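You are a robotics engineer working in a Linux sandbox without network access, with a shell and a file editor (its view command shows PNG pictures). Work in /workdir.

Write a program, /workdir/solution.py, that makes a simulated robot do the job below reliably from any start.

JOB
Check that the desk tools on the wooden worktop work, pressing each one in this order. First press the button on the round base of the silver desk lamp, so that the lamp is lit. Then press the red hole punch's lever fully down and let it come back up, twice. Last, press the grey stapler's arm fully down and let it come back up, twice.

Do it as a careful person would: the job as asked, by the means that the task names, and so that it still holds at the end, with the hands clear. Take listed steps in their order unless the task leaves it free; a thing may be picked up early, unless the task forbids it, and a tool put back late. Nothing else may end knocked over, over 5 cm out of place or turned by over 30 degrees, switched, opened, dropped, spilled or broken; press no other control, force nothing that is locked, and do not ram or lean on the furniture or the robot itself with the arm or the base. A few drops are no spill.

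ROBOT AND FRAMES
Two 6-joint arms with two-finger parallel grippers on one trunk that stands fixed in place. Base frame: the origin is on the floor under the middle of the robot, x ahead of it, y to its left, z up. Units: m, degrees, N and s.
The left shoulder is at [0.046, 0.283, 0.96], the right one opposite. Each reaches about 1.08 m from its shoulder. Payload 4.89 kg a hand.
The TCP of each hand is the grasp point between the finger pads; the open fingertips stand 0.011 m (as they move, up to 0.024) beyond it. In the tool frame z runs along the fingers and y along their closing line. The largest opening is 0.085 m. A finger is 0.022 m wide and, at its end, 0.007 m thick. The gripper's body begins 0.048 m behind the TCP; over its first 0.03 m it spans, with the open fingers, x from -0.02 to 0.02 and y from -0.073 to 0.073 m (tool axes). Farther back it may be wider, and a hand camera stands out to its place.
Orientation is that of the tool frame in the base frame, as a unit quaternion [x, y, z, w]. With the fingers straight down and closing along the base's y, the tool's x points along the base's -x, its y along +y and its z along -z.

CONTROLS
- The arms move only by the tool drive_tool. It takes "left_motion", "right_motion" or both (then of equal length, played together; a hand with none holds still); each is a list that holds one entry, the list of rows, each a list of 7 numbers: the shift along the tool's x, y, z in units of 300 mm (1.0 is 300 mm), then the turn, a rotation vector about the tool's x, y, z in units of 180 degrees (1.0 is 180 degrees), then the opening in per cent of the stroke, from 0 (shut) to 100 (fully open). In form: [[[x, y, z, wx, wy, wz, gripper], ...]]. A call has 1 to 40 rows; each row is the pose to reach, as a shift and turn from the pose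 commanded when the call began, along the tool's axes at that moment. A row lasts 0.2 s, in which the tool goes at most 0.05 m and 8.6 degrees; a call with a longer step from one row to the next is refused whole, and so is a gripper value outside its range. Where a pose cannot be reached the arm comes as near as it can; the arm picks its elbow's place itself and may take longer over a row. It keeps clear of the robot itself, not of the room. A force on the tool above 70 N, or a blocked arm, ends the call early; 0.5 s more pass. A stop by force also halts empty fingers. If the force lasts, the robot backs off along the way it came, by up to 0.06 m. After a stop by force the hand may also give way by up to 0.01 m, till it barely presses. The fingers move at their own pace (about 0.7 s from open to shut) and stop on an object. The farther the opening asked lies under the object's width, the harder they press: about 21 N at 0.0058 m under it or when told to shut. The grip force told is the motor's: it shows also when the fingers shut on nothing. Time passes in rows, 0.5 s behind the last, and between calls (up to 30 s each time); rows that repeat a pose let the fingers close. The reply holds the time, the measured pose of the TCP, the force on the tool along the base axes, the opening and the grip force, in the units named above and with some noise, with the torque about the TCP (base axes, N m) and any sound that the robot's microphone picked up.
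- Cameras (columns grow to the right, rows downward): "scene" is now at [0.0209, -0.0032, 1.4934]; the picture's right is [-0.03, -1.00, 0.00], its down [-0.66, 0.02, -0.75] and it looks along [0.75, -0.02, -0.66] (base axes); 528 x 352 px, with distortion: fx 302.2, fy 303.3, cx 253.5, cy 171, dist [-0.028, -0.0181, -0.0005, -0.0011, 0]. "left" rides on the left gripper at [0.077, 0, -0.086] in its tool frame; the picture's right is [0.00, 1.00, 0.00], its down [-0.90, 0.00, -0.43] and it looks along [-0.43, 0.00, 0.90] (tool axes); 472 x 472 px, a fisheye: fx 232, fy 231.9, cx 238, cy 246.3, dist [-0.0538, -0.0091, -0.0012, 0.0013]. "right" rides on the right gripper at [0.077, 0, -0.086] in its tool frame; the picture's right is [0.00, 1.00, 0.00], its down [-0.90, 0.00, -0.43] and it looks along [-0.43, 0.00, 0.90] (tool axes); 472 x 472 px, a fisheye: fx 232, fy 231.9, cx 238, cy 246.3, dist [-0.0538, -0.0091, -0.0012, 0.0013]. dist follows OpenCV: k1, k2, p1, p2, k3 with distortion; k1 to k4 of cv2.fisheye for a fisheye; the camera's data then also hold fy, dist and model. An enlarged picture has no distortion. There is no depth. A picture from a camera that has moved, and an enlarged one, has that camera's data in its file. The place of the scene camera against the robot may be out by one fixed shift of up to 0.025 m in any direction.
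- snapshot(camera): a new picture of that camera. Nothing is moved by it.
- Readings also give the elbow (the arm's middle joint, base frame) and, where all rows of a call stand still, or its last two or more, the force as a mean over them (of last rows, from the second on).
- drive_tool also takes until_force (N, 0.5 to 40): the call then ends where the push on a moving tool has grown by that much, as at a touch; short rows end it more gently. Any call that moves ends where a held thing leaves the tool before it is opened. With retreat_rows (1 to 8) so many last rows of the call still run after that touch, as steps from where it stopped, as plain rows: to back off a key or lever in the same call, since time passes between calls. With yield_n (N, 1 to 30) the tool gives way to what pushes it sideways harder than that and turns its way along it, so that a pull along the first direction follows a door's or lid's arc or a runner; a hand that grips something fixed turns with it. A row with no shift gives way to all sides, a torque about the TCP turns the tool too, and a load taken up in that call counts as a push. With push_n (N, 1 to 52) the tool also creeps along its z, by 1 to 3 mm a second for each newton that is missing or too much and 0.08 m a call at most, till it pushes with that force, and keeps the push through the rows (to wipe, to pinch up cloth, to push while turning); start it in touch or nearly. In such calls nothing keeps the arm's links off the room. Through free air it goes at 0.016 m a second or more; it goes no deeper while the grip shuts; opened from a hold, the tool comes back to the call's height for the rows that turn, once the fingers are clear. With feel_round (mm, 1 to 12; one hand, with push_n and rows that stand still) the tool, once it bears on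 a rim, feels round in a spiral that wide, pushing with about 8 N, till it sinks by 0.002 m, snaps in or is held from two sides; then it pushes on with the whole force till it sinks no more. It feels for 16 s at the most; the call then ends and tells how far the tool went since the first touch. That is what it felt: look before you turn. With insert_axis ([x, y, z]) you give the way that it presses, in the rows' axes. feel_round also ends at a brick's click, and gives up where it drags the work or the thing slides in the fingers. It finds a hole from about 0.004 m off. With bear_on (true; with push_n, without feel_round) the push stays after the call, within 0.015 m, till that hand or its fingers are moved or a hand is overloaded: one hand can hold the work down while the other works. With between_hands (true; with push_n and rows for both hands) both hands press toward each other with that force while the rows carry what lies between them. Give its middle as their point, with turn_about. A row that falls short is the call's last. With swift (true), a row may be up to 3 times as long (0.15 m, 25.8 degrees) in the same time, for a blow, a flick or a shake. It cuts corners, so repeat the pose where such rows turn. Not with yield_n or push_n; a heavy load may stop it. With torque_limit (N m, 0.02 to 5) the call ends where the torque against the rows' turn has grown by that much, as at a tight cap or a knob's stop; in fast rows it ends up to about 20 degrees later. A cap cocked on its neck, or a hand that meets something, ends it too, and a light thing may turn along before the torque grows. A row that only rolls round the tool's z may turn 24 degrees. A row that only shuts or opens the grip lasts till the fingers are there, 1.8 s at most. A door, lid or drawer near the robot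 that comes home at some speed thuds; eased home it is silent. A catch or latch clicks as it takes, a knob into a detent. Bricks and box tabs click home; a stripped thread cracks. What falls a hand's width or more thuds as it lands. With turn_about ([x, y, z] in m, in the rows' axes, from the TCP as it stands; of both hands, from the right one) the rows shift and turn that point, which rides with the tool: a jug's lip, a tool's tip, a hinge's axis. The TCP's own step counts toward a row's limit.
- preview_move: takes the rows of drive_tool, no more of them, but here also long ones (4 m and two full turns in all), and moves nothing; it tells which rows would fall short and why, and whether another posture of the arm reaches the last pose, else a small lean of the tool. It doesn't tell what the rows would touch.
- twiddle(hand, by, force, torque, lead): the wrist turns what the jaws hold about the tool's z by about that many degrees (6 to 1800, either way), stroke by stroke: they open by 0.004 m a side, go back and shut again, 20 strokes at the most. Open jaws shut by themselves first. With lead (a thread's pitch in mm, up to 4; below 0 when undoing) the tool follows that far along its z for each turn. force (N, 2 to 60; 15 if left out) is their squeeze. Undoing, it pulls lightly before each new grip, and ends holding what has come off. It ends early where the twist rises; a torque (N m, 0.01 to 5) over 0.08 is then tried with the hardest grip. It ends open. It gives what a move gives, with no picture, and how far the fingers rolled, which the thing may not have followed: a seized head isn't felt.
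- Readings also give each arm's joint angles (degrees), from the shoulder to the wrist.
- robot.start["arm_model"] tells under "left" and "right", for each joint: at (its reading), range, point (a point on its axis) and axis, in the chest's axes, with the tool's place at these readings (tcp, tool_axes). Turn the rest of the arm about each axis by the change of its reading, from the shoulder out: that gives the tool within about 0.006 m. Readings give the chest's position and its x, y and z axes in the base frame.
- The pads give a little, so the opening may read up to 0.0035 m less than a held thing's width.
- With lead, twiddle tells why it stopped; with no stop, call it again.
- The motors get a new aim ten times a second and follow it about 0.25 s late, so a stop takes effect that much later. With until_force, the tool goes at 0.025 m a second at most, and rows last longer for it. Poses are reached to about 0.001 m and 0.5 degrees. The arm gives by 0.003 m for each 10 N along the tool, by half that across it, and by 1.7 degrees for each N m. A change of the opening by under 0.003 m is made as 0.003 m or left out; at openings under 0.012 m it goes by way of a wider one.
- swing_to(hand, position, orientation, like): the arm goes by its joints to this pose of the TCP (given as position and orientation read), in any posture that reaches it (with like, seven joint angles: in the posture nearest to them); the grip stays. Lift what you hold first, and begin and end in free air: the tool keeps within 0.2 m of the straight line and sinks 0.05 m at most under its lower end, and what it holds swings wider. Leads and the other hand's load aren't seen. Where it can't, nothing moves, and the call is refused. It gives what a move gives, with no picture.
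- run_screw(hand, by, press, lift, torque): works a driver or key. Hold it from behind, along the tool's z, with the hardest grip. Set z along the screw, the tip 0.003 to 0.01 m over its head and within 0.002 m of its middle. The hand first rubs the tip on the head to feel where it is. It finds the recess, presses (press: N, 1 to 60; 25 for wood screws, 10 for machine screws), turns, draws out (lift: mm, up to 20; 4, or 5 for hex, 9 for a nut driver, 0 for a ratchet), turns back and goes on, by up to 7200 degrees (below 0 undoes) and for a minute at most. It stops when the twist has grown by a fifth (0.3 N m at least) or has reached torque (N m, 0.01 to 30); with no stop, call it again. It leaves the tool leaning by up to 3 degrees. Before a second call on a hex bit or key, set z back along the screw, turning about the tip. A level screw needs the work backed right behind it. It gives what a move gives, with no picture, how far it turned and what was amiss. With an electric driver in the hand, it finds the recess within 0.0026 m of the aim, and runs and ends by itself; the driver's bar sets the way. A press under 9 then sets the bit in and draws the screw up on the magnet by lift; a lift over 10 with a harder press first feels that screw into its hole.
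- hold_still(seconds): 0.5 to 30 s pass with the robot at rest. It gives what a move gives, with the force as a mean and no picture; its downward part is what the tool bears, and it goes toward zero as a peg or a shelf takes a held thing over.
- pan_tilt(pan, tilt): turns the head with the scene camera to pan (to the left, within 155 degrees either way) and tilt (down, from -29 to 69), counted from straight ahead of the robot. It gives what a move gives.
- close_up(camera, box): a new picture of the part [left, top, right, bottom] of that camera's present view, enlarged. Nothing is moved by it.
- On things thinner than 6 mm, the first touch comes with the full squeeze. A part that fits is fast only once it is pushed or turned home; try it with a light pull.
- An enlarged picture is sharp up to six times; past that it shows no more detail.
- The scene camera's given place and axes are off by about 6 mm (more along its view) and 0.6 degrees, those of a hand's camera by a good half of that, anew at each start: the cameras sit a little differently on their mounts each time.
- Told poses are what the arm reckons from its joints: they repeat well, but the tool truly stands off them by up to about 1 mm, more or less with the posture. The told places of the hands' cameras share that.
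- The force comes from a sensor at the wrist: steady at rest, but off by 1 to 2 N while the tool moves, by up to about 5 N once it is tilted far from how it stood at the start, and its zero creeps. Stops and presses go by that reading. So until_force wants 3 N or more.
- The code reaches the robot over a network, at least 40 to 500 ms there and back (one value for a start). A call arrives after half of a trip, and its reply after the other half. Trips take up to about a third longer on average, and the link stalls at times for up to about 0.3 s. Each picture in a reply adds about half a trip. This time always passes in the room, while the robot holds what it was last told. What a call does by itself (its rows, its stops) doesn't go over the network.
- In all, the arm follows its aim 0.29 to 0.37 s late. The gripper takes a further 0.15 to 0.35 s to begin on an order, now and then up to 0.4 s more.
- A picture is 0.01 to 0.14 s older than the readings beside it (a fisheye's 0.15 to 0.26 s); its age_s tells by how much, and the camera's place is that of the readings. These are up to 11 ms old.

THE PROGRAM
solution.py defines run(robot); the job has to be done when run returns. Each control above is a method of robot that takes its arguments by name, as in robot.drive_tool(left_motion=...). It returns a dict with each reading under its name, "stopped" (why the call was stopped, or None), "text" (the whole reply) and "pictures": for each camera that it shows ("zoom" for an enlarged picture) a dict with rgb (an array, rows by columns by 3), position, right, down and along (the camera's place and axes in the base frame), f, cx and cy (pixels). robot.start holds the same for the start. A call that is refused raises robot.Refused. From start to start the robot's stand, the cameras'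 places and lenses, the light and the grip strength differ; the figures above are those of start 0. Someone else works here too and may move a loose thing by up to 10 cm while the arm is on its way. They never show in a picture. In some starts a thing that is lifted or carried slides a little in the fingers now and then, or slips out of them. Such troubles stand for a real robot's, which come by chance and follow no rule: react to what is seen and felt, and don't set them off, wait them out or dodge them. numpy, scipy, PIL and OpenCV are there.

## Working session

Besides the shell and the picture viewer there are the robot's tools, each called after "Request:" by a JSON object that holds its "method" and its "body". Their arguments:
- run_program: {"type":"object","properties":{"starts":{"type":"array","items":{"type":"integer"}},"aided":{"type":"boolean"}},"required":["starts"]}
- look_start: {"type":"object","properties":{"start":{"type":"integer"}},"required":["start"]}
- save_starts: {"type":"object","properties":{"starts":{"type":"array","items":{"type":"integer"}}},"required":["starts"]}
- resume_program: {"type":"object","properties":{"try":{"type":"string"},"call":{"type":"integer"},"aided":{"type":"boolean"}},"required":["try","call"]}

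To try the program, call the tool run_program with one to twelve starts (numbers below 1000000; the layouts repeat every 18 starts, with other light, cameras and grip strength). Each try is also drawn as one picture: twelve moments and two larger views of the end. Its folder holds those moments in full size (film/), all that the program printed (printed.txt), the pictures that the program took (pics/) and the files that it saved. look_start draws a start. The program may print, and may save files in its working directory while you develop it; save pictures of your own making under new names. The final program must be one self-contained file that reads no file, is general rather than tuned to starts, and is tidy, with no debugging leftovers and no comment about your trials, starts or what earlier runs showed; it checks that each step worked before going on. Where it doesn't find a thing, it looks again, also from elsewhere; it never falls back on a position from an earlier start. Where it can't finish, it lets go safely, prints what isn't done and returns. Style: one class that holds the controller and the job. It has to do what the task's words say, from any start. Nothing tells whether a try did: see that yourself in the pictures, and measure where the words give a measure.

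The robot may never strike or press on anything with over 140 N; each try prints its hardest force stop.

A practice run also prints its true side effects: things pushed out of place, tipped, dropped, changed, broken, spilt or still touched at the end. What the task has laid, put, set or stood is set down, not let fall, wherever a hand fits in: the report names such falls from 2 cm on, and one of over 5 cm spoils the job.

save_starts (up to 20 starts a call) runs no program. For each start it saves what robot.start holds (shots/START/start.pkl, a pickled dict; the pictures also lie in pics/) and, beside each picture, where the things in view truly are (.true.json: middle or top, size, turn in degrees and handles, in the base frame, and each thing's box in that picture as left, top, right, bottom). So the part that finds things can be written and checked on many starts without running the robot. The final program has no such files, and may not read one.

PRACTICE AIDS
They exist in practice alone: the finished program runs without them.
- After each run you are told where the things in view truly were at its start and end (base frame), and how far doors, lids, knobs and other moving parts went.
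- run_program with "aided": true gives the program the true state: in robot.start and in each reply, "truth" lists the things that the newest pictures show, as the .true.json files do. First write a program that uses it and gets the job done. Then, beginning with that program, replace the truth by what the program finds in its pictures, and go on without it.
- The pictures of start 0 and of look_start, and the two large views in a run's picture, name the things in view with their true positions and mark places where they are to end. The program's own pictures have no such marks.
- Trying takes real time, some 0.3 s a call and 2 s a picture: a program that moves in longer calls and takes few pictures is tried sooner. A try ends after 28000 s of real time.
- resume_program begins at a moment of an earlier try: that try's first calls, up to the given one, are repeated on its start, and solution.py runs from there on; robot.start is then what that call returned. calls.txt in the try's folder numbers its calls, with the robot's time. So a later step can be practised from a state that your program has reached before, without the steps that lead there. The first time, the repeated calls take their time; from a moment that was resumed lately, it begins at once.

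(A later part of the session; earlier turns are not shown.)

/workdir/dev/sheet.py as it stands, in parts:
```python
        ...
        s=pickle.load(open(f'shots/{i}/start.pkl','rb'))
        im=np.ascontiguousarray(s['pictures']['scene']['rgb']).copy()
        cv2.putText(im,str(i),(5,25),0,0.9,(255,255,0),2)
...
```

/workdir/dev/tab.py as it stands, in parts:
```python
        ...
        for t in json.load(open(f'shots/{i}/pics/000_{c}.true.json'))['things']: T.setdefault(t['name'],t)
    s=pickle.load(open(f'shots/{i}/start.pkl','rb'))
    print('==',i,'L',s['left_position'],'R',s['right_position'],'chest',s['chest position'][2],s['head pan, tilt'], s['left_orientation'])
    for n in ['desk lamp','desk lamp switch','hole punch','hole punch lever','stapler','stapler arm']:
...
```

```bash
cd /workdir; cat > dev/sheet2.py <<'E'
import pickle,numpy as np,cv2,sys
from PIL import Image
for cam in ['right','left']:
    ims=[]
    for i in [1,2,4,6,7,10,13,14]:
        s=pickle.load(open(f'shots/{i}/start.pkl','rb'))
        im=np.ascontiguousarray(s['pictures'][cam]['rgb']).copy()
        cv2.putText(im,str(i),(5,25),0,0.9,(255,255,0),2)
        ims.append(cv2.resize(im,(420,420)))
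    Image.fromarray(np.vstack([np.hstack(ims[r*4:r*4+4]) for r in range(2)])).save(f'dev/{cam}.png')
for i in range(18):
    s=pickle.load(open(f'shots/{i}/start.pkl','rb'))
    print(i,[(c,p['rgb'].shape,p['f'],p['model']) for c,p in s['pictures'].items()],s['pictures']['scene']['position'], s['right_joint angles'])
E
python3 dev/sheet2.py
```

```text
0 [('scene', (352, 528, 3), 302.2, 'radial'), ('right', (472, 472, 3), 232.0, 'fisheye'), ('left', (472, 472, 3), 232.0, 'fisheye')] [ 0.0209 -0.0032  1.4934] [0.2, 1.6, 0.0, 85.5, 87.1, 90.0, 0.2]
1 [('scene', (352, 528, 3), 281.7, 'radial'), ('right', (472, 472, 3), 232.0, 'fisheye'), ('left', (472, 472, 3), 232.0, 'fisheye')] [ 0.0127 -0.0116  1.4819] [9.5, -0.1, 0.0, 85.1, 85.0, 90.0, 9.5]
2 [('scene', (352, 528, 3), 277.1, 'radial'), ('right', (472, 472, 3), 232.0, 'fisheye'), ('left', (472, 472, 3), 232.0, 'fisheye')] [ 0.0207 -0.0068  1.4934] [0.8, -8.8, 0.0, 98.2, 89.5, 90.0, 0.8]
3 [('scene', (352, 528, 3), 263.5, 'radial'), ('right', (472, 472, 3), 232.0, 'fisheye'), ('left', (472, 472, 3), 232.0, 'fisheye')] [ 0.0121 -0.0195  1.4826] [8.4, -0.8, 0.0, 82.2, 81.3, 89.9, 8.4]
4 [('scene', (352, 528, 3), 296.5, 'radial'), ('right', (472, 472, 3), 232.0, 'fisheye'), ('left', (472, 472, 3), 232.0, 'fisheye')] [-0.0033  0.0055  1.4635] [7.9, -1.8, 0.0, 92.0, 90.2, 90.0, 7.8]
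5 [('scene', (352, 528, 3), 285.3, 'radial'), ('right', (472, 472, 3), 232.0, 'fisheye'), ('left', (472, 472, 3), 232.0, 'fisheye')] [ 0.0158 -0.0098  1.486 ] [-1.0, -4.3, 0.0, 96.7, 92.3, 89.9, -0.8]
6 [('scene', (352, 528, 3), 257.6, 'radial'), ('right', (472, 472, 3), 232.0, 'fisheye'), ('left', (472, 472, 3), 232.0, 'fisheye')] [0.0115 0.029  1.4851] [17.5, -4.6, 0.0, 81.8, 77.3, 90.0, 17.5]
7 [('scene', (352, 528, 3), 274.8, 'radial'), ('right', (472, 472, 3), 232.0, 'fisheye'), ('left', (472, 472, 3), 232.0, 'fisheye')] [ 0.0038 -0.0033  1.4704] [19.3, -3.7, 0.0, 89.2, 85.5, 90.0, 19.4]
8 [('scene', (352, 528, 3), 266.4, 'radial'), ('right', (472, 472, 3), 232.0, 'fisheye'), ('left', (472, 472, 3), 232.0, 'fisheye')] [0.0089 0.0267 1.4807] [-1.5, -10.1, 0.0, 90.5, 80.5, 90.0, -1.6]
9 [('scene', (352, 528, 3), 261.6, 'radial'), ('right', (472, 472, 3), 232.0, 'fisheye'), ('left', (472, 472, 3), 232.0, 'fisheye')] [0.0029 0.0166 1.471 ] [8.8, -1.0, 0.0, 91.0, 90.0, 90.0, 8.8]
10 [('scene', (352, 528, 3), 298.6, 'radial'), ('right', (472, 472, 3), 232.0, 'fisheye'), ('left', (472, 472, 3), 232.0, 'fisheye')] [ 0.0131 -0.0145  1.4829] [19.6, -2.6, 0.0, 81.8, 79.2, 90.0, 19.6]
11 [('scene', (352, 528, 3), 306.2, 'radial'), ('right', (472, 472, 3), 232.0, 'fisheye'), ('left', (472, 472, 3), 232.0, 'fisheye')] [ 0.0185 -0.0039  1.4894] [-1.4, -10.7, 0.0, 99.5, 88.8, 90.0, -1.4]
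12 [('scene', (352, 528, 3), 272.7, 'radial'), ('right', (472, 472, 3), 232.0, 'fisheye'), ('left', (472, 472, 3), 232.0, 'fisheye')] [ 0.0115 -0.0079  1.4797] [0.3, 0.2, 0.0, 79.9, 80.2, 90.0, 0.3]
13 [('scene', (352, 528, 3), 290.1, 'radial'), ('right', (472, 472, 3), 232.0, 'fisheye'), ('left', (472, 472, 3), 232.0, 'fisheye')] [0.0083 0.0335 1.4829] [20.1, -3.1, 0.0, 90.9, 87.9, 89.9, 19.9]
14 [('scene', (352, 528, 3), 258.2, 'radial'), ('right', (472, 472, 3), 232.0, 'fisheye'), ('left', (472, 472, 3), 232.0, 'fisheye')] [ 0.0123 -0.01    1.4811] [14.7, -8.8, 0.0, 92.4, 83.8, 90.0, 14.7]
15 [('scene', (352, 528, 3), 284.2, 'radial'), ('right', (472, 472, 3), 232.0, 'fisheye'), ('left', (472, 472, 3), 232.0, 'fisheye')] [0.0192 0.0043 1.4906] [0.9, -8.6, 0.0, 94.1, 85.5, 90.0, 0.9]
16 [('scene', (352, 528, 3), 270.0, 'radial'), ('right', (472, 472, 3), 232.0, 'fisheye'), ('left', (472, 472, 3), 232.0, 'fisheye')] [0.0095 0.0265 1.4815] [4.9, -4.2, 0.0, 85.8, 81.7, 90.0, 5.0]
17 [('scene', (352, 528, 3), 279.0, 'radial'), ('right', (472, 472, 3), 232.0, 'fisheye'), ('left', (472, 472, 3), 232.0, 'fisheye')] [ 0.0084 -0.0018  1.4756] [-0.6, 0.7, 0.0, 88.9, 89.7, 90.0, -0.6]
```

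View /workdir/dev/right.png

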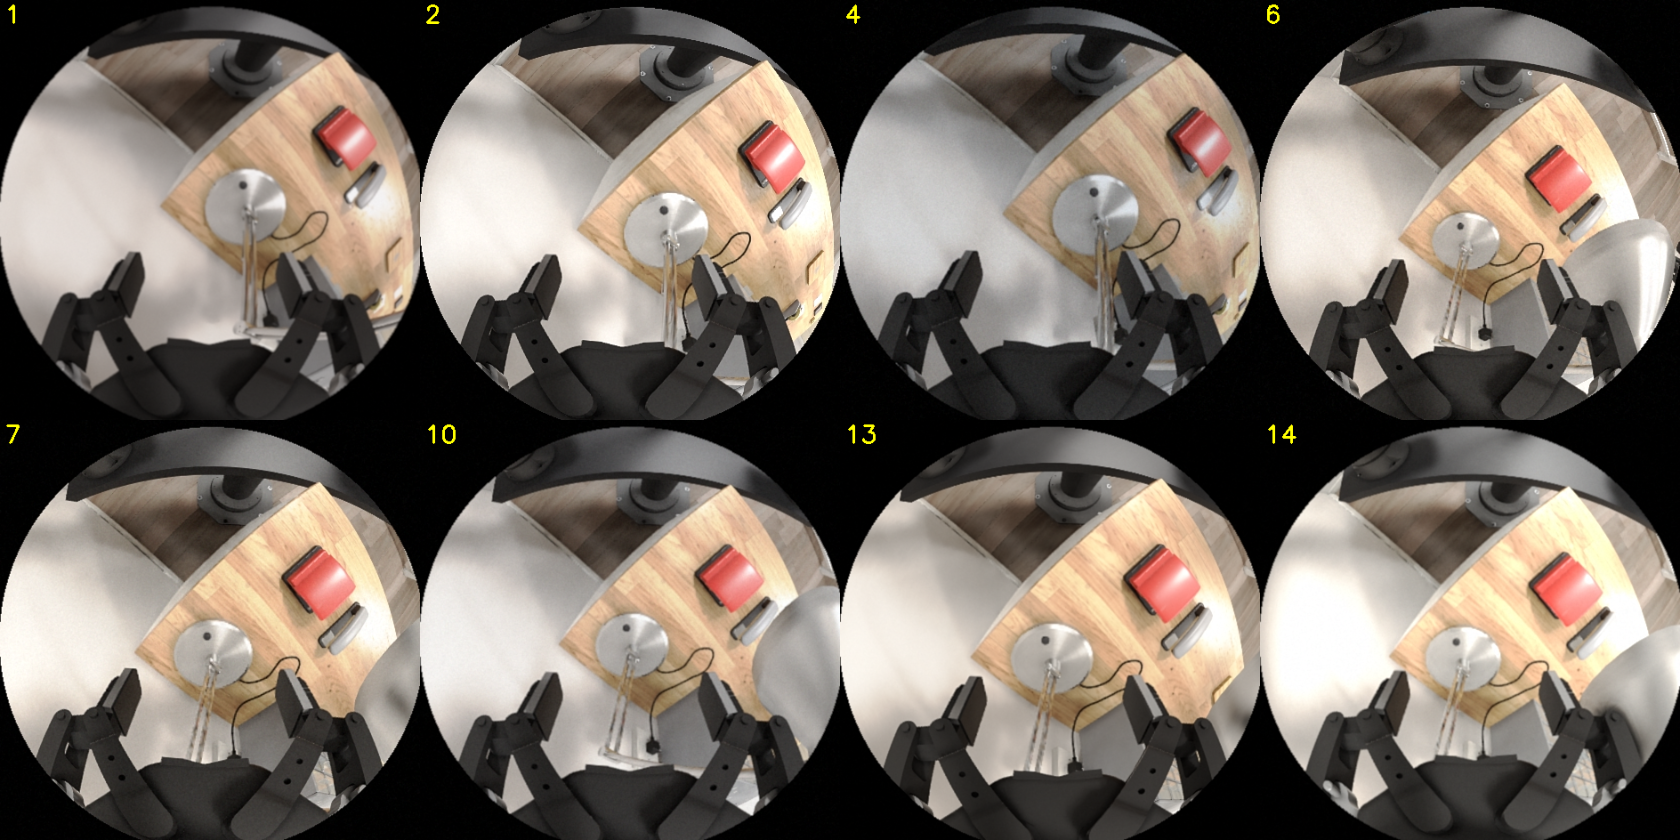

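```bash
cd /workdir; cat > solution.py <<'E'
import numpy as np, pickle
def run(robot):
    out=[]
    for cam,box in [('scene',[160,165,280,275]),('scene',[200,25,345,215]),('right',[245,170,365,290]),('right',[350,100,470,240]),('left',[55,75,225,245])]:
        r=robot.close_up(camera=cam,box=box)
        print({k:(v if k!='pictures' else {c:{a:(b if a!='rgb' else b.shape) for a,b in p.items()} for c,p in v.items()}) for k,v in r.items() if k!='truth'})
    r=robot.drive_tool(left_motion=[[[0,0,-0.02,0,0,0,0]]*5])
    print(r['text'], list(r.keys()), list(r['pictures'].keys()))
    r=robot.snapshot(camera='left')
    print(r['text'], list(r.keys()), list(r['pictures'].keys()))
    r=robot.preview_move(left_motion=[[[0.1,0,0.02,0,0.1,0,0]]])
    print(r['text'], list(r.keys()))
    r=robot.pan_tilt(pan=-5,tilt=35)
    print(r['text'], list(r.keys()), list(r['pictures'].keys()))
    r=robot.hold_still(seconds=0.5)
    print(r['text'], list(r.keys()), list(r['pictures'].keys()))
E
```

```text
(no output)
```

Request:
{"method": "run_program", "body": {"starts": [0], "aided": true}}

```text
start 0: the program ran to its end; ended at 5 s after 10 calls; force stops 0; side effects: none; picture: runs/002_start0/film.png
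truly, at the start (base frame, m): desk lamp switch middle [0.583, -0.182, 0.892], slid to -0.0 (shut 0.0, open 0.002); hole punch lever middle [0.467, 0.043, 0.928], turned to -0.0 degrees (shut 0.0, open 16.0); stapler arm middle [0.558, 0.135, 0.911], turned to -0.0 degrees (shut 0.0, open 9.0); desk lamp middle [0.565, -0.098, 1.098], turned -135.0 degrees; stapler middle [0.559, 0.134, 0.886], turned 135.0 degrees; desk lamp plug middle [0.822, -0.129, 1.022], turned -135.0 degrees; hole punch middle [0.46, 0.035, 0.889], turned 135.0 degrees; top right small parts cabinet drawer middle [0.854, 0.001, 1.118], slid to 0.0 (shut 0.0, open 0.125); second right small parts cabinet drawer middle [0.854, 0.001, 1.045], slid to 0.0 (shut 0.0, open 0.125); top third small parts cabinet drawer middle [0.922, 0.07, 1.118], slid to 0.0 (shut 0.0, open 0.125); second third small parts cabinet drawer middle [0.922, 0.07, 1.045], slid to 0.0 (shut 0.0, open 0.125); third right small parts cabinet drawer middle [0.854, 0.001, 0.972], slid to 0.0 (shut 0.0, open 0.125); desk lamp cord middle [0.733, -0.051, 0.889]; wooden plaque middle [0.812, 0.447, 0.878], turned -140.0 degrees; third third small parts cabinet drawer middle [0.922, 0.07, 0.972], slid to 0.0 (shut 0.0, open 0.125); top second small parts cabinet drawer middle [0.991, 0.138, 1.118], slid to 0.0 (shut 0.0, open 0.125)
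truly, at the end (base frame, m): desk lamp switch middle [0.583, -0.182, 0.892], slid to -0.0 (shut 0.0, open 0.002); hole punch lever middle [0.467, 0.043, 0.928], turned to -0.0 degrees (shut 0.0, open 16.0); stapler arm middle [0.558, 0.135, 0.911], turned to -0.0 degrees (shut 0.0, open 9.0); desk lamp middle [0.565, -0.098, 1.098], turned -135.0 degrees; stapler middle [0.559, 0.134, 0.886], turned 135.0 degrees; desk lamp plug middle [0.822, -0.129, 1.022], turned -135.0 degrees; hole punch middle [0.46, 0.035, 0.889], turned 135.0 degrees; top right small parts cabinet drawer middle [0.854, 0.001, 1.118], slid to 0.0 (shut 0.0, open 0.125); second right small parts cabinet drawer middle [0.854, 0.001, 1.045], slid to 0.0 (shut 0.0, open 0.125); top third small parts cabinet drawer middle [0.922, 0.07, 1.118], slid to 0.0 (shut 0.0, open 0.125); second third small parts cabinet drawer middle [0.922, 0.07, 1.045], slid to 0.0 (shut 0.0, open 0.125); desk lamp cord middle [0.733, -0.051, 0.889]; third right small parts cabinet drawer middle [0.854, 0.001, 0.972], slid to 0.0 (shut 0.0, open 0.125); wooden plaque middle [0.812, 0.447, 0.878], turned -140.0 degrees; third third small parts cabinet drawer middle [0.922, 0.07, 0.972], slid to 0.0 (shut 0.0, open 0.125); top second small parts cabinet drawer middle [0.991, 0.138, 1.118], slid to 0.0 (shut 0.0, open 0.125)
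truly, parts that move: desk lamp switch slides from 0 (shut) to 2 (open) mm: -0 at the start, -0 to -0 on the way, -0 at the end; hole punch lever turns from 0 (shut) to 16 (open) degrees: -0 at the start, -0 to -0 on the way, -0 at the end; stapler arm turns from 0 (shut) to 9 (open) degrees: -0 at the start, -0 to -0 on the way, -0 at the end; top right small parts cabinet drawer slides from 0 (shut) to 125 (open) mm: 0 at the start, 0 to 0 on the way, 0 at the end; second right small parts cabinet drawer slides from 0 (shut) to 125 (open) mm: 0 at the start, 0 to 0 on the way, 0 at the end; top third small parts cabinet drawer slides from 0 (shut) to 125 (open) mm: 0 at the start, 0 to 0 on the way, 0 at the end; second third small parts cabinet drawer slides from 0 (shut) to 125 (open) mm: 0 at the start, 0 to 0 on the way, 0 at the end; third right small parts cabinet drawer slides from 0 (shut) to 125 (open) mm: 0 at the start, 0 to 0 on the way, 0 at the end
, 'taken', 'truth', 'pictures'] ['left']
every row is in reach ['stopped', 'text', 'every row is in reach', 'truth', 'pictures']
t: 3.8
left_position: [0.5707, 0.2318, 1.1361]
left_orientation: [0.0, 1.0, 0.0, 0.001]
left_ft_force: [1.1, 0.9, -0.7]
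left_ft_torque: [-0.12, 0.16, 0.0]
left_gripper_width: 0.0
left_grasp_force: 16.7
left_joint angles: [6.0, 4.8, 0.0, 86.0, 90.8, 90.0, 6.0]
left_elbow: [0.095, 0.4088, 1.3841]
right_position: [0.563, -0.2845, 1.1628]
right_orientation: [0.0, 1.0, 0.0, 0.0]
right_ft_force: [-0.3, 0.2, -0.1]
right_ft_torque: [-0.04, -0.05, -0.01]
right_gripper_width: 0.085
right_grasp_force: 0.1
right_joint angles: [0.2, 1.6, 0.0, 85.5, 87.1, 90.0, 0.2]
right_elbow: [0.072, -0.4129, 1.385]
chest position: [-0.0, -0.0, 0.96]
chest axes: [[1.0, 0.0, 0.0], [0.0, 1.0, 0.0], [0.0, 0.0, 1.0]]
head pan, tilt: [-4.9, 35.1] ['stopped', 'text', 't', 'left_position', 'left_orientation', 'left_ft_force', 'left_ft_torque', 'left_gripper_width', 'left_grasp_force', 'left_joint angles', 'left_elbow', 'right_position', 'right_orientation', 'right_ft_force', 'right_ft_torque', 'right_gripper_width', 'right_grasp_force', 'right_joint angles', 'right_elbow', 'chest position', 'chest axes', 'head pan, tilt', 'truth', 'pictures'] []
t: 4.9
left_position: [0.5707, 0.2318, 1.1361]
left_orientation: [0.0, 1.0, 0.0, 0.001]
left_ft_force: [1.1, 0.5, -0.4]
left_mean force: [0.95, 0.67, -0.43]
left_ft_torque: [-0.06, 0.16, 0.0]
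left_gripper_width: 0.0
left_grasp_force: 16.8
left_joint angles: [6.0, 4.8, 0.0, 86.0, 90.8, 90.0, 6.0]
left_elbow: [0.095, 0.4088, 1.3841]
right_position: [0.563, -0.2845, 1.1628]
right_orientation: [0.0, 1.0, 0.0, 0.0]
right_ft_force: [0.0, 0.0, -0.1]
right_mean force: [0.01, 0.02, -0.04]
right_ft_torque: [-0.01, -0.02, -0.01]
right_gripper_width: 0.085
right_grasp_force: 0.0
right_joint angles: [0.2, 1.6, 0.0, 85.5, 87.1, 90.0, 0.2]
right_elbow: [0.072, -0.4129, 1.385]
chest position: [-0.0, -0.0, 0.96]
chest axes: [[1.0, 0.0, 0.0], [0.0, 1.0, 0.0], [0.0, 0.0, 1.0]]
head pan, tilt: [-4.9, 35.1] ['stopped', 'text', 't', 'left_position', 'left_orientation', 'left_ft_force', 'left_mean force', 'left_ft_torque', 'left_gripper_width', 'left_grasp_force', 'left_joint angles', 'left_elbow', 'right_position', 'right_orientation', 'right_ft_force', 'right_mean force', 'right_ft_torque', 'right_gripper_width', 'right_grasp_force', 'right_joint angles', 'right_elbow', 'chest position', 'chest axes', 'head pan, tilt', 'truth', 'pictures'] []
```

```bash
cd /workdir; ls -R runs/002_start0; cat runs/002_start0/calls.txt; grep -v -E '^(left|right|chest)' runs/002_start0/printed.txt | cut -c1-900 | head -30
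```

```text
runs/002_start0:
calls.txt
film
film.png
pics
printed.txt
solution.py

runs/002_start0/film:
00_0s.png
01_0s.png
02_0s.png
03_0s.png
04_0s.png
05_0s.png
06_5s.png
07_5s.png
08_5s.png
09_5s.png
10_5s.png
11_5s.png

runs/002_start0/pics:
000_left.json
000_left.png
000_right.json
000_right.png
000_scene.json
000_scene.png
001_zoom.json
001_zoom.png
002_zoom.json
002_zoom.png
003_zoom.json
003_zoom.png
004_zoom.json
004_zoom.png
005_zoom.json
005_zoom.png
007_left.json
007_left.png
1 0.1 s close_up
2 0.2 s close_up
3 0.3 s close_up
4 0.5 s close_up
5 0.6 s close_up
6 2.5 s drive_tool
7 2.5 s snapshot
8 2.7 s preview_move
9 3.8 s pan_tilt
10 4.9 s hold_still
{'stopped': None, 'text': '3.21 times; it has an f, cx and cy of its own', '3.21 times; it has an f, cx and cy of its own': '', 'pictures': {'zoom': {'position': array([ 0.0209, -0.0032,  1.4934]), 'right': array([-0.0292, -0.9996,  0.    ]), 'down': array([-0.6637,  0.0194, -0.7477]), 'along': array([ 0.7474, -0.0219, -0.664 ]), 'f': 970.5, 'cx': 372.0, 'cy': 19.1, 'age_s': 0.068, 'rgb': (354, 528, 3)}}}
{'stopped': None, 'text': '1.85 times; it has an f, cx and cy of its own', '1.85 times; it has an f, cx and cy of its own': '', 'pictures': {'zoom': {'position': array([ 0.0209, -0.0032,  1.4934]), 'right': array([-0.0292, -0.9996,  0.    ]), 'down': array([-0.6637,  0.0194, -0.7478]), 'along': array([ 0.7474, -0.0219, -0.664 ]), 'f': 560.0, 'cx': 227.9, 'cy': 272.4, 'age_s': 0.097, 'rgb': (354, 528, 3)}}}
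{'stopped': None, 'text': '3.24 times; it has an f, cx and cy of its own', '3.24 times; it has an f, cx and cy of its own': '', 'pictures': {'zoom': {'position': array([ 0.4861, -0.2842,  1.248 ]), 'right': array([0.    , 1.    , 0.0024]), 'down': array([ 0.9025, -0.001 ,  0.4306]), 'along': array([ 0.4306,  0.0022, -0.9025]), 'f': 752.2, 'cx': -23.1, 'cy': 302.5, 'age_s': 0.256, 'rgb': (472, 472, 3)}}}
{'stopped': None, 'text': '0.96 times; it has an f, cx and cy of its own', '0.96 times; it has an f, cx and cy of its own': '', 'pictures': {'zoom': {'position': array([ 0.4861, -0.2843,  1.248 ]), 'right': array([-1.0e-04,  1.0e+00,  2.3e-03]), 'down': array([ 9.025e-01, -9.000e-04,  4.305e-01]), 'along': array([ 0.4305,  0.0022, -0.9025]), 'f': 223.2, 'cx': -6.8, 'cy': 478.5, 'age_s': 0.229, 'rgb': (472, 472, 3)}}}
{'stopped': None, 'text': '0.95 times; it has an f, cx and cy of its own', '0.95 times; it has an f, cx and cy of its own': '', 'pictures': {'zoom': {'position': array([0.4947, 0.2319, 1.2168]), 'right': array([-2.e-04,  1.e+00,  9.e-04]), 'down': array([ 9.023e-01, -2.000e-04,  4.312e-01]), 'along': array([ 4.312e-01,  9.000e-04, -9.023e-01]), 'f': 220.6, 'cx': 473.0, 'cy': 473.0, 'age_s': 0.183, 'rgb': (472, 472, 3)}}}
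t: 2.5
head pan, tilt: [-1.7, 41.6] ['stopped', 'text', 't', 'left_position', 'left_orientation', 'left_ft_force', 'left_mean force', 'left_ft_torque', 'left_gripper_width', 'left_grasp_force', 'left_joint angles', 'left_elbow', 'right_position', 'right_orientation', 'right_ft_force', 'right_mean force', 'right_ft_torque', 'right_gripper_width', 'right_grasp_force', 'right_joint angles', 'right_elbow', "left joints allow a turn about the tool's z of", 'chest position', 'chest axes', 'head pan, tilt', 'truth', 'pictures'] []
taken ['stopped', 'text', 'taken', 'truth', 'pictures'] ['left']
every row is in reach ['stopped', 'text', 'every row is in reach', 'truth', 'pictures']
t: 3.8
head pan, tilt: [-4.9, 35.1] ['stopped', 'text', 't', 'left_position', 'left_orientation', 'left_ft_force', 'left_ft_torque', 'left_gripper_width', 'left_grasp_force', 'left_joint angles', 'left_elbow', 'right_position', 'right_orientation', 'right_ft_force', 'right_ft_torque', 'right_gripper_width', 'right_grasp_force', 'right_joint angles', 'right_elbow', 'chest position', 'chest axes', 'head pan, tilt', 'truth', 'pictures'] []
t: 4.9
head pan, tilt: [-4.9, 35.1] ['stopped', 'text', 't', 'left_position', 'left_orientation', 'left_ft_force', 'left_mean force', 'left_ft_torque', 'left_gripper_width', 'left_grasp_force', 'left_joint angles', 'left_elbow', 'right_position', 'right_orientation', 'right_ft_force', 'right_mean force', 'right_ft_torque', 'right_gripper_width', 'right_grasp_force', 'right_joint angles', 'right_elbow', 'chest position', 'chest axes', 'head pan, tilt', 'truth', 'pictures'] []
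```

```bash
cd /workdir; cat > dev/mont.py <<'E'
import sys,numpy as np,cv2
out,cols,h=sys.argv[1],int(sys.argv[2]),int(sys.argv[3])
ims=[cv2.imread(f) for f in sys.argv[4:]]
ims=[cv2.resize(i,(int(i.shape[1]*h/i.shape[0]),h),interpolation=cv2.INTER_AREA if i.shape[0]>h else cv2.INTER_CUBIC) for i in ims]
for i,f in zip(ims,sys.argv[4:]): cv2.putText(i,f.split('/')[-1][:-4],(3,14),0,0.45,(0,255,255),1)
rows=[np.hstack(ims[k:k+cols]) for k in range(0,len(ims),cols)]
W=max(r.shape[1] for r in rows)
cv2.imwrite(out,np.vstack([np.pad(r,((0,0),(0,W-r.shape[1]),(0,0))) for r in rows]))
E
python3 dev/mont.py dev/m.png 3 420 runs/002_start0/pics/00[1-5]_zoom.png runs/002_start0/pics/007_left.png
```

```text
(no output)
```

View /workdir/dev/m.png

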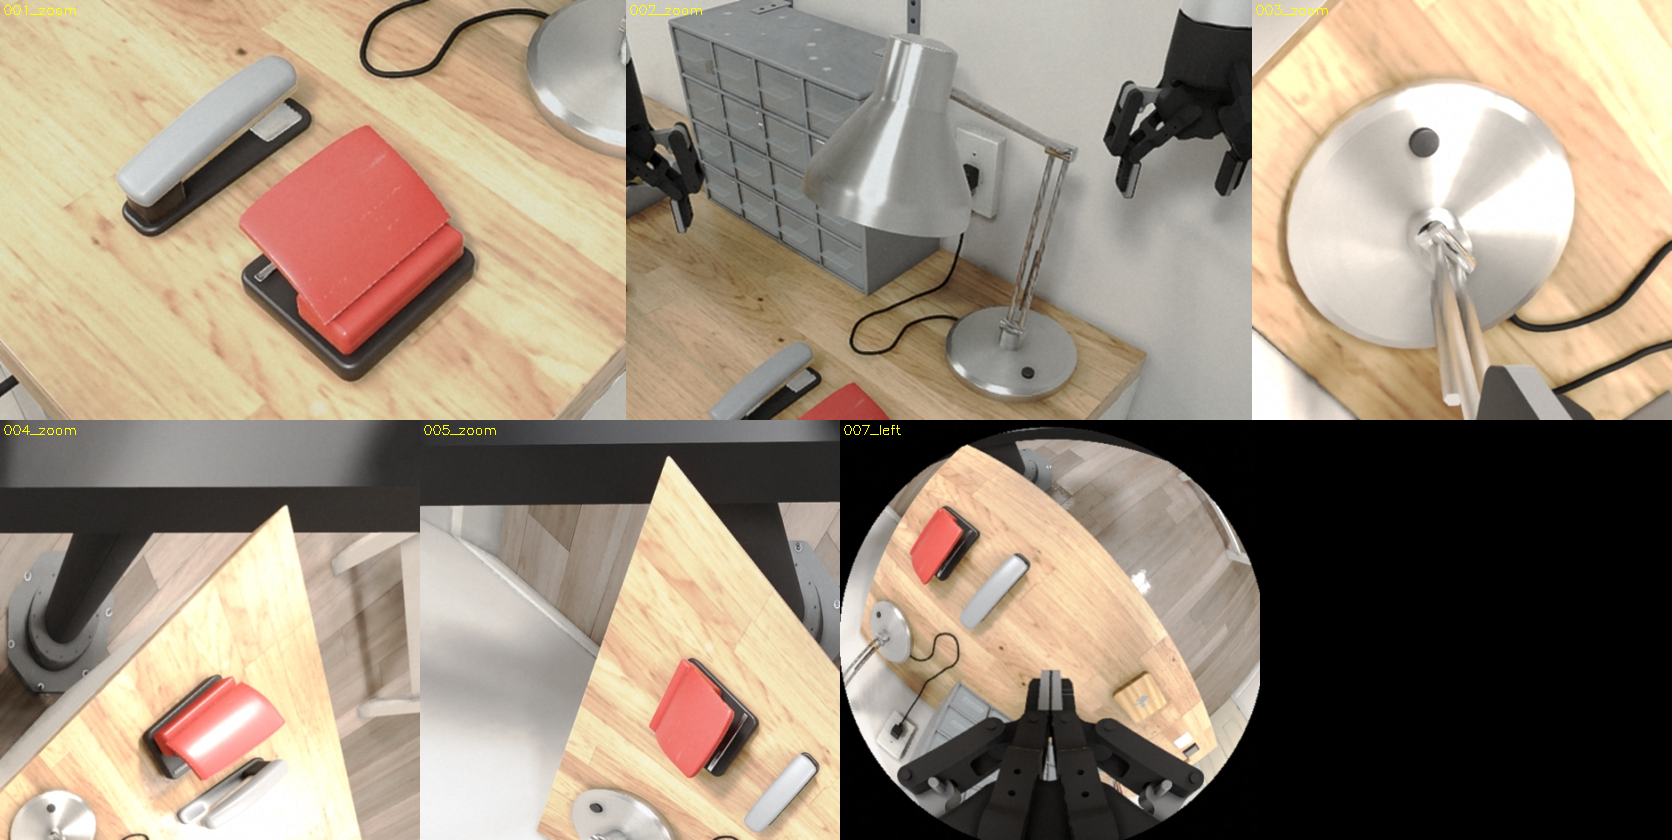

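View /workdir/runs/002_start0/film.png

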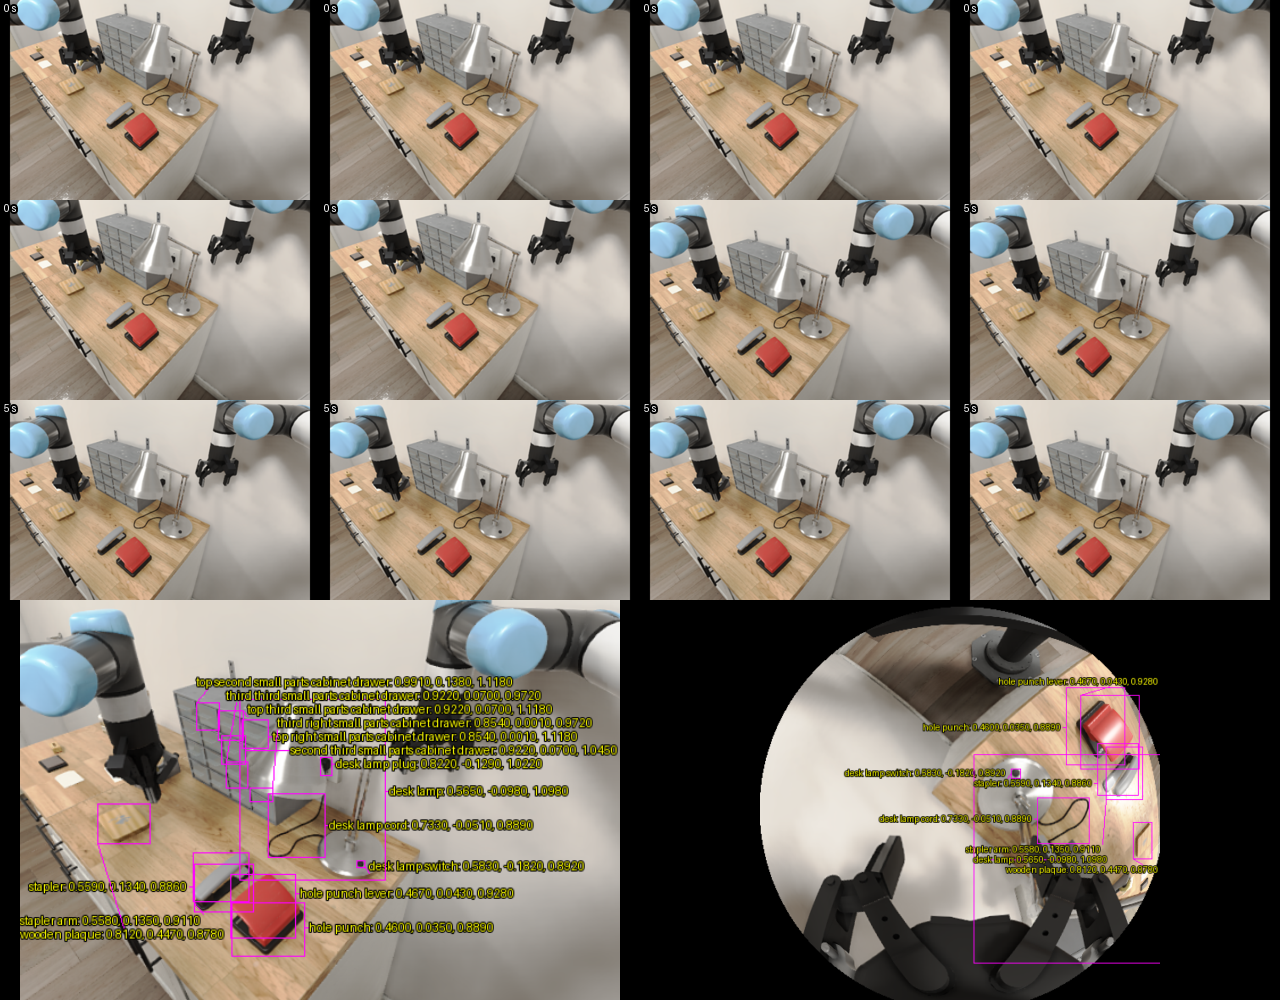

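```bash
cd /workdir; cat > dev/cam.py <<'E'
import numpy as np,cv2,json,pickle
def load(path):
    p=json.load(open(path+'.json')); p={k:(np.array(v) if isinstance(v,list) else v) for k,v in p.items()}
    p['rgb']=cv2.imread(path+'.png')[:,:,::-1].copy(); return p
def axes(p):
    u,_,vt=np.linalg.svd(np.array([p['right'],p['down'],p['along']])); return u@vt
def project(p,X):
    X=np.asarray(X,float); c=(X-p['position'])@axes(p).T
    x,y,z=c[...,0],c[...,1],c[...,2]
    m=p.get('model'); d=p.get('dist')
    if m=='fisheye':
        r=np.hypot(x,y)+1e-12; t=np.arctan2(r,z); t2=t*t
        s=t*(1+t2*(d[0]+t2*(d[1]+t2*(d[2]+t2*d[3]))))/r; a,b=x*s,y*s
    else:
        z=np.maximum(z,1e-3);a,b=x/z,y/z
        if d is not None:
            r2=np.minimum(a*a+b*b,2); k=1+r2*(d[0]+r2*(d[1]+r2*d[4]))
            a,b=a*k+2*d[2]*a*b+d[3]*(r2+2*a*a),b*k+d[2]*(r2+2*b*b)+2*d[3]*a*b
    return np.stack([p['cx']+p['f']*a,p['cy']+p.get('fy',p['f'])*b],-1)
def ray(p,px):
    px=np.asarray(px,float).reshape(-1,1,2); K=np.array([[p['f'],0,p['cx']],[0,p.get('fy',p['f']),p['cy']],[0,0,1]])
    if p.get('model')=='fisheye': n=cv2.fisheye.undistortPoints(px,K,np.array(p['dist']))
    else: n=cv2.undistortPoints(px,K,np.array(p.get('dist',np.zeros(5))))
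    v=np.c_[n.reshape(-1,2),np.ones(len(n))]@axes(p); return v/np.linalg.norm(v,axis=1)[:,None]
def things(i):
    T={}
    for c in ['scene','left','right']:
        for t in json.load(open(f'/workdir/shots/{i}/pics/000_{c}.true.json'))['things']: T.setdefault(t['name'],t)
    return T
def start(i): return pickle.load(open(f'/workdir/shots/{i}/start.pkl','rb'))
E
cat > dev/g1.py <<'E'
import sys; sys.path.insert(0,'dev')
from cam import *
U=np.array([1,1,0])/2**.5; V=np.array([1,-1,0])/2**.5; Z=np.array([0,0,1.])
def on_plane(p,px,n,c):
    r=ray(p,px)[0]; t=(c-p['position']@n)/(r@n); X=p['position']+t*r; return np.round([X@U,X@V,X[2]],3)
p=load('runs/002_start0/pics/002_zoom'); s=354/420
print('button true', np.array([0.583,-0.182,0])@np.array([U,V]).T)
for n,px in dict(button=(1028,372),elbow=(1062,153),foot=(1011,338),foot2=(1015,322),top=(922,42),upper=(953,92),rimL=(803,186),rimR=(972,216)).items():
    q=((px[0]-626)*s,px[1]*s); print(n,on_plane(p,q,U,0.330), on_plane(p,q,Z,0.895))
for n,px in dict(bL=(946,355),bR=(1078,358),bT=(1010,309),bB=(1015,397),corner=(1146,353),cab=(866,293),cab2=(939,248)).items():
    q=((px[0]-626)*s,px[1]*s); print(n,on_plane(p,q,Z,0.88), on_plane(p,q,Z,0.87))
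p=load('runs/002_start0/pics/003_zoom'); s=472/420
for n,px in dict(button=(1424,142),l=(1287,220),r=(1575,205),t=(1440,82),b=(1415,349),foot=(1436,232)).items():
    q=((px[0]-1252)*s,px[1]*s); print(n,on_plane(p,q,Z,0.88), on_plane(p,q,Z,0.895))
E
python3 dev/g1.py
```

```text
button true [0.28354982 0.54093669]
button [0.33  0.627 0.813] [0.292 0.553 0.895]
elbow [0.33  0.611 1.159] [0.58  1.079 0.895]
foot [0.33  0.565 0.921] [0.344 0.59  0.895]
foot2 [0.33  0.569 0.946] [0.359 0.62  0.895]
top [0.33  0.38  1.331] [1.18  1.351 0.895]
upper [0.33  0.418 1.283] [0.916 1.159 0.895]
rimL [0.33  0.262 1.265] [0.846 0.66  0.895]
rimR [0.33  0.458 1.151] [0.567 0.788 0.895]
bL [0.395 0.519 0.88 ] [0.402 0.527 0.87 ]
bR [0.266 0.633 0.88 ] [0.27  0.643 0.87 ]
bT [0.39  0.653 0.88 ] [0.396 0.663 0.87 ]
bB [0.286 0.52  0.88 ] [0.29  0.528 0.87 ]
corner [0.205 0.703 0.88 ] [0.209 0.714 0.87 ]
cab [0.565 0.537 0.88 ] [0.574 0.546 0.87 ]
cab2 [0.561 0.697 0.88 ] [0.57  0.709 0.87 ]
button [0.288 0.537 0.88 ] [0.282 0.537 0.895]
l [0.268 0.622 0.88 ] [0.263 0.619 0.895]
r [0.38  0.497 0.88 ] [0.37  0.499 0.895]
t [0.268 0.51  0.88 ] [0.263 0.512 0.895]
b [0.392 0.625 0.88 ] [0.382 0.622 0.895]
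foot [0.336 0.565 0.88 ] [0.328 0.564 0.895]
```

```bash
cd /workdir; cat > solution.py <<'E'
import numpy as np
from scipy.spatial.transform import Rotation as Rot
DOWN=Rot.from_quat([0,1,0,0]).as_matrix()
Z=np.array([0,0,1.])
class T:
    def __init__(s,robot):
        s.robot=robot; s.r=robot.start; s.truth={}; s.note(robot.start)
    def note(s,r):
        tr=r.get('truth') or []
        if isinstance(tr,dict): tr=tr.get('things',[])
        for t in tr: s.truth[t['name']]=t
        if 't' in r: s.r=r
        return r
    def pose(s,h): return np.array(s.r[h+'_position']),Rot.from_quat(s.r[h+'_orientation']).as_matrix()
    def go(s,h,p,R=None,step=0.025,**kw):
        p0,R0=s.pose(h); R=R0 if R is None else R
        return s.by(h,p-p0,Rot.from_matrix(R0.T@R).as_rotvec(),step,**kw)
    def by(s,h,d,w=np.zeros(3),step=0.025,rest=0,**kw):
        p0,R0=s.pose(h); d=R0.T@d
        n=int(max(1,np.ceil(np.linalg.norm(d)/step),np.ceil(np.degrees(np.linalg.norm(w))/5)))
        rows=[[*map(float,d*min(k/n,1)/0.3),*map(float,w*min(k/n,1)/np.pi),0] for k in range(1,n+1+rest)]
        return s.note(s.robot.drive_tool(**{h+'_motion':[rows]},**kw))
    def log(s,h,tag,name):
        r=s.r
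        extra=[l for l in r['text'].split('\n') if not l.startswith(('left','right','chest','head','t:'))]
        print(tag,r['t'],r[h+'_position'],r[h+'_ft_force'],r.get(h+'_mean force'),r[h+'_gripper_width'],s.truth[name]['now'],r['stopped'],extra)
    def lean(s,dirdeg,tilt,roll=0):
        d=np.array([np.cos(np.radians(dirdeg)),np.sin(np.radians(dirdeg)),0])
        return Rot.from_rotvec(np.cross(Z,d)*np.radians(tilt)).as_matrix()@Rot.from_euler('z',roll,degrees=True).as_matrix()@DOWN
    def tip(s,R):
        n=R.T@-Z
        return R@np.array([0.011*np.clip(n[0]/0.1,-1,1),0.007*np.clip(n[1]/0.1,-1,1),0.024])
    def snap(s,*cams):
        for c in cams: s.note(s.robot.snapshot(camera=c))
    def run(s):
        h='right'; name='desk lamp switch'
        b=np.array(s.truth[name]['handles'][0]); R=s.lean(190,25,10)
        p,_=s.pose(h)
        s.go(h,np.array([b[0]-0.13,b[1]-0.02,p[2]-0.05])); s.snap(h,'scene')
        s.go(h,b-s.tip(R)-R[:,2]*0.15,R); s.snap(h)
        b=np.array(s.truth[name]['handles'][0])
        s.go(h,b-s.tip(R)+Z*0.03,R); s.snap(h,'scene','left'); s.log(h,'hover',name)
        s.by(h,-Z*0.04,step=0.002,until_force=3); s.log(h,'touch',name)
        print('expected tcp',b-s.tip(R))
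        for k in range(14):
            s.by(h,-Z*0.001,rest=2); s.log(h,k,name)
            if s.r[h+'_ft_force'][2]>25: break
        s.snap(h,'scene')
        s.by(h,Z*0.03); s.log(h,'up',name); s.snap(h,'scene','left')
        s.go(h,b-s.tip(R)-R[:,2]*0.15,R); s.snap(h)
        s.note(s.robot.pan_tilt(pan=0,tilt=45))
        s.snap('scene')
        h='left'
        for name,R in [('hole punch lever',s.lean(110,25,0)),('stapler arm',s.lean(110,8,0))]:
            b=np.array(s.truth[name]['handles'][0])
            s.go(h,b-s.tip(R)-R[:,2]*0.15,R); s.snap(h)
            b=np.array(s.truth[name]['handles'][0])
            s.go(h,b-s.tip(R)+Z*0.03,R); s.snap(h,'scene'); s.log(h,'hover',name)
            print('expected tcp',b-s.tip(R))
            s.by(h,-Z*0.04,step=0.002,until_force=3); s.log(h,'touch',name)
            piv=np.array(s.truth[name]['pivot']); ax=np.array(s.truth[name]['axis'])
            for k in range(24):
                r=s.pose(h)[0]+s.tip(R)-piv; t=np.cross(ax,r); t/=np.linalg.norm(t)
                s.by(h,t*0.002,rest=2); s.log(h,k,name)
                if s.r[h+'_ft_force'][2]>50: break
            s.snap(h,'scene')
            s.go(h,b-s.tip(R)+Z*0.04,step=0.005); s.log(h,'up',name); s.snap(h)
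            s.go(h,b-s.tip(R)-R[:,2]*0.12,R); s.snap(h)
def run(robot): T(robot).run()
E
```

```text
(no output)
```

Request:
{"method": "run_program", "body": {"starts": [0], "aided": true}}

```text
start 0: the program ran to its end; ended at 123 s after 102 calls; force stops 0; side effects: none; picture: runs/003_start0/film.png
truly, at the start (base frame, m): desk lamp switch middle [0.583, -0.182, 0.892], slid to -0.0 (shut 0.0, open 0.002); hole punch lever middle [0.467, 0.043, 0.928], turned to -0.0 degrees (shut 0.0, open 16.0); stapler arm middle [0.558, 0.135, 0.911], turned to -0.0 degrees (shut 0.0, open 9.0); desk lamp middle [0.565, -0.098, 1.098], turned -135.0 degrees; stapler middle [0.559, 0.134, 0.886], turned 135.0 degrees; desk lamp plug middle [0.822, -0.129, 1.022], turned -135.0 degrees; hole punch middle [0.46, 0.035, 0.889], turned 135.0 degrees; top right small parts cabinet drawer middle [0.854, 0.001, 1.118], slid to 0.0 (shut 0.0, open 0.125); second right small parts cabinet drawer middle [0.854, 0.001, 1.045], slid to 0.0 (shut 0.0, open 0.125); top third small parts cabinet drawer middle [0.922, 0.07, 1.118], slid to 0.0 (shut 0.0, open 0.125); second third small parts cabinet drawer middle [0.922, 0.07, 1.045], slid to 0.0 (shut 0.0, open 0.125); third right small parts cabinet drawer middle [0.854, 0.001, 0.972], slid to 0.0 (shut 0.0, open 0.125); desk lamp cord middle [0.733, -0.051, 0.889]; wooden plaque middle [0.812, 0.447, 0.878], turned -140.0 degrees; third third small parts cabinet drawer middle [0.922, 0.07, 0.972], slid to 0.0 (shut 0.0, open 0.125); top second small parts cabinet drawer middle [0.991, 0.138, 1.118], slid to 0.0 (shut 0.0, open 0.125)
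truly, at the end (base frame, m): desk lamp switch middle [0.583, -0.182, 0.892], slid to -0.0 (shut 0.0, open 0.002); hole punch lever middle [0.468, 0.043, 0.928], turned to -0.0 degrees (shut 0.0, open 16.0); stapler arm middle [0.559, 0.134, 0.911], turned to -0.0 degrees (shut 0.0, open 9.0); desk lamp middle [0.565, -0.098, 1.098], turned -135.0 degrees; stapler middle [0.56, 0.133, 0.886], turned 135.0 degrees; hole punch middle [0.46, 0.036, 0.889], turned 135.0 degrees; desk lamp cord middle [0.733, -0.051, 0.889]; second right small parts cabinet drawer middle [0.854, 0.001, 1.045], slid to 0.0 (shut 0.0, open 0.125); top right small parts cabinet drawer middle [0.854, 0.001, 1.118], slid to 0.0 (shut 0.0, open 0.125); desk lamp plug middle [0.822, -0.129, 1.022], turned -135.0 degrees; third right small parts cabinet drawer middle [0.854, 0.001, 0.972], slid to 0.0 (shut 0.0, open 0.125); bottom right small parts cabinet drawer middle [0.854, 0.001, 0.899], slid to 0.0 (shut 0.0, open 0.125); second third small parts cabinet drawer middle [0.922, 0.07, 1.045], slid to 0.0 (shut 0.0, open 0.125); top third small parts cabinet drawer middle [0.922, 0.07, 1.118], slid to 0.0 (shut 0.0, open 0.125); third third small parts cabinet drawer middle [0.922, 0.07, 0.972], slid to 0.0 (shut 0.0, open 0.125); bottom third small parts cabinet drawer middle [0.922, 0.07, 0.899], slid to 0.0 (shut 0.0, open 0.125)
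truly, parts that move: desk lamp switch slides from 0 (shut) to 2 (open) mm: -0 at the start, -0 to 2 on the way, -0 at the end; hole punch lever turns from 0 (shut) to 16 (open) degrees: -0 at the start, -0 to 16 on the way, -0 at the end; stapler arm turns from 0 (shut) to 9 (open) degrees: -0 at the start, -0 to 9 on the way, -0 at the end; top right small parts cabinet drawer slides from 0 (shut) to 125 (open) mm: 0 at the start, 0 to 0 on the way, 0 at the end; second right small parts cabinet drawer slides from 0 (shut) to 125 (open) mm: 0 at the start, 0 to 0 on the way, 0 at the end; top third small parts cabinet drawer slides from 0 (shut) to 125 (open) mm: 0 at the start, 0 to 0 on the way, 0 at the end; second third small parts cabinet drawer slides from 0 (shut) to 125 (open) mm: 0 at the start, 0 to 0 on the way, 0 at the end; third right small parts cabinet drawer slides from 0 (shut) to 125 (open) mm: 0 at the start, 0 to 0 on the way, 0 at the end
0.0636, 0.985] [0.6, 1.3, 0.8] None 0.0 -0.0 None []
hover 84.6 [0.5907, 0.1016, 0.9812] [0.9, 0.2, 0.4] None 0.0 -0.0 None []
expected tcp [0.59106575 0.10221525 0.95093113]
touch 88.8 [0.5908, 0.1018, 0.9535] [0.9, 0.8, 1.3] None 0.0 -0.0 stopped in row 16 (left hand): the force on the tool changed by as much as was asked; the commanded pose now lies on the row's line, as far along as the tool got ["stopped in row 16 (left hand): the force on the tool changed by as much as was asked; the commanded pose now lies on the row's line, as far along as the tool got"]
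0 90.2 [0.5908, 0.1015, 0.9532] [0.3, 2.9, 4.3] [0.24, 2.75, 4.25] 0.0 -0.0 None []
1 91.5 [0.5911, 0.1012, 0.9531] [-2.1, 3.3, 7.6] [-2.49, 3.25, 7.34] 0.0 -0.0 None []
2 92.9 [0.5916, 0.1007, 0.9516] [-2.4, 3.2, 9.9] [-2.39, 3.37, 9.57] 0.0 0.7 None []
3 94.3 [0.5919, 0.1005, 0.9502] [-3.4, 3.1, 11.5] [-3.24, 3.45, 11.37] 0.0 1.5 None []
4 95.7 [0.5923, 0.1001, 0.949] [-3.3, 2.9, 12.8] [-3.11, 3.07, 12.57] 0.0 2.1 None []
5 97.0 [0.5925, 0.0998, 0.9475] [-3.4, 4.1, 14.6] [-3.52, 4.22, 14.37] 0.0 2.8 None []
6 98.4 [0.593, 0.0995, 0.9463] [-3.8, 4.8, 16.3] [-3.78, 4.66, 15.97] 0.0 3.5 None []
7 99.8 [0.5931, 0.0992, 0.9452] [-3.6, 4.6, 17.7] [-3.95, 4.44, 17.66] 0.0 4.2 None []
8 101.2 [0.5935, 0.0991, 0.9438] [-5.1, 4.4, 19.2] [-4.81, 4.2, 18.98] 0.0 4.9 None []
9 102.7 [0.5937, 0.0989, 0.9426] [-5.6, 5.0, 20.5] [-5.59, 5.68, 20.4] 0.0 5.6 None []
10 104.1 [0.5941, 0.0984, 0.9414] [-4.9, 6.7, 21.7] [-5.09, 6.71, 21.79] 0.0 6.4 None []
11 105.4 [0.5944, 0.098, 0.9403] [-5.1, 5.2, 23.5] [-4.77, 6.65, 23.21] 0.0 6.9 None []
12 106.8 [0.5947, 0.098, 0.9389] [-5.1, 5.6, 25.4] [-5.18, 5.28, 25.24] 0.0 7.7 None []
13 108.2 [0.595, 0.0978, 0.9374] [-5.6, 5.0, 27.7] [-5.46, 5.17, 27.04] 0.0 8.4 None []
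14 109.6 [0.5952, 0.0974, 0.9362] [-6.9, 5.4, 28.4] [-6.41, 5.53, 28.34] 0.0 9.0 None ['heard: thud']
15 111.0 [0.5953, 0.0972, 0.9362] [-7.1, 7.9, 32.1] [-7.35, 8.15, 31.74] 0.0 9.0 None []
16 112.3 [0.5955, 0.0969, 0.9362] [-10.1, 8.3, 36.1] [-9.85, 8.23, 36.29] 0.0 9.0 None []
17 113.7 [0.5955, 0.0968, 0.9361] [-8.9, 9.3, 40.3] [-8.95, 8.92, 40.26] 0.0 9.0 None []
18 115.1 [0.5956, 0.0968, 0.9361] [-9.0, 9.3, 44.2] [-9.51, 9.56, 44.71] 0.0 9.0 None []
19 116.5 [0.5958, 0.0967, 0.9361] [-12.7, 9.7, 49.7] [-12.57, 10.04, 49.55] 0.0 9.0 None []
20 117.8 [0.596, 0.0966, 0.9361] [-13.2, 10.8, 53.6] [-13.21, 10.28, 53.53] 0.0 9.0 None []
up 121.3 [0.5927, 0.1001, 0.9666] [0.7, 0.3, -0.4] None 0.0 -0.0 None []
```

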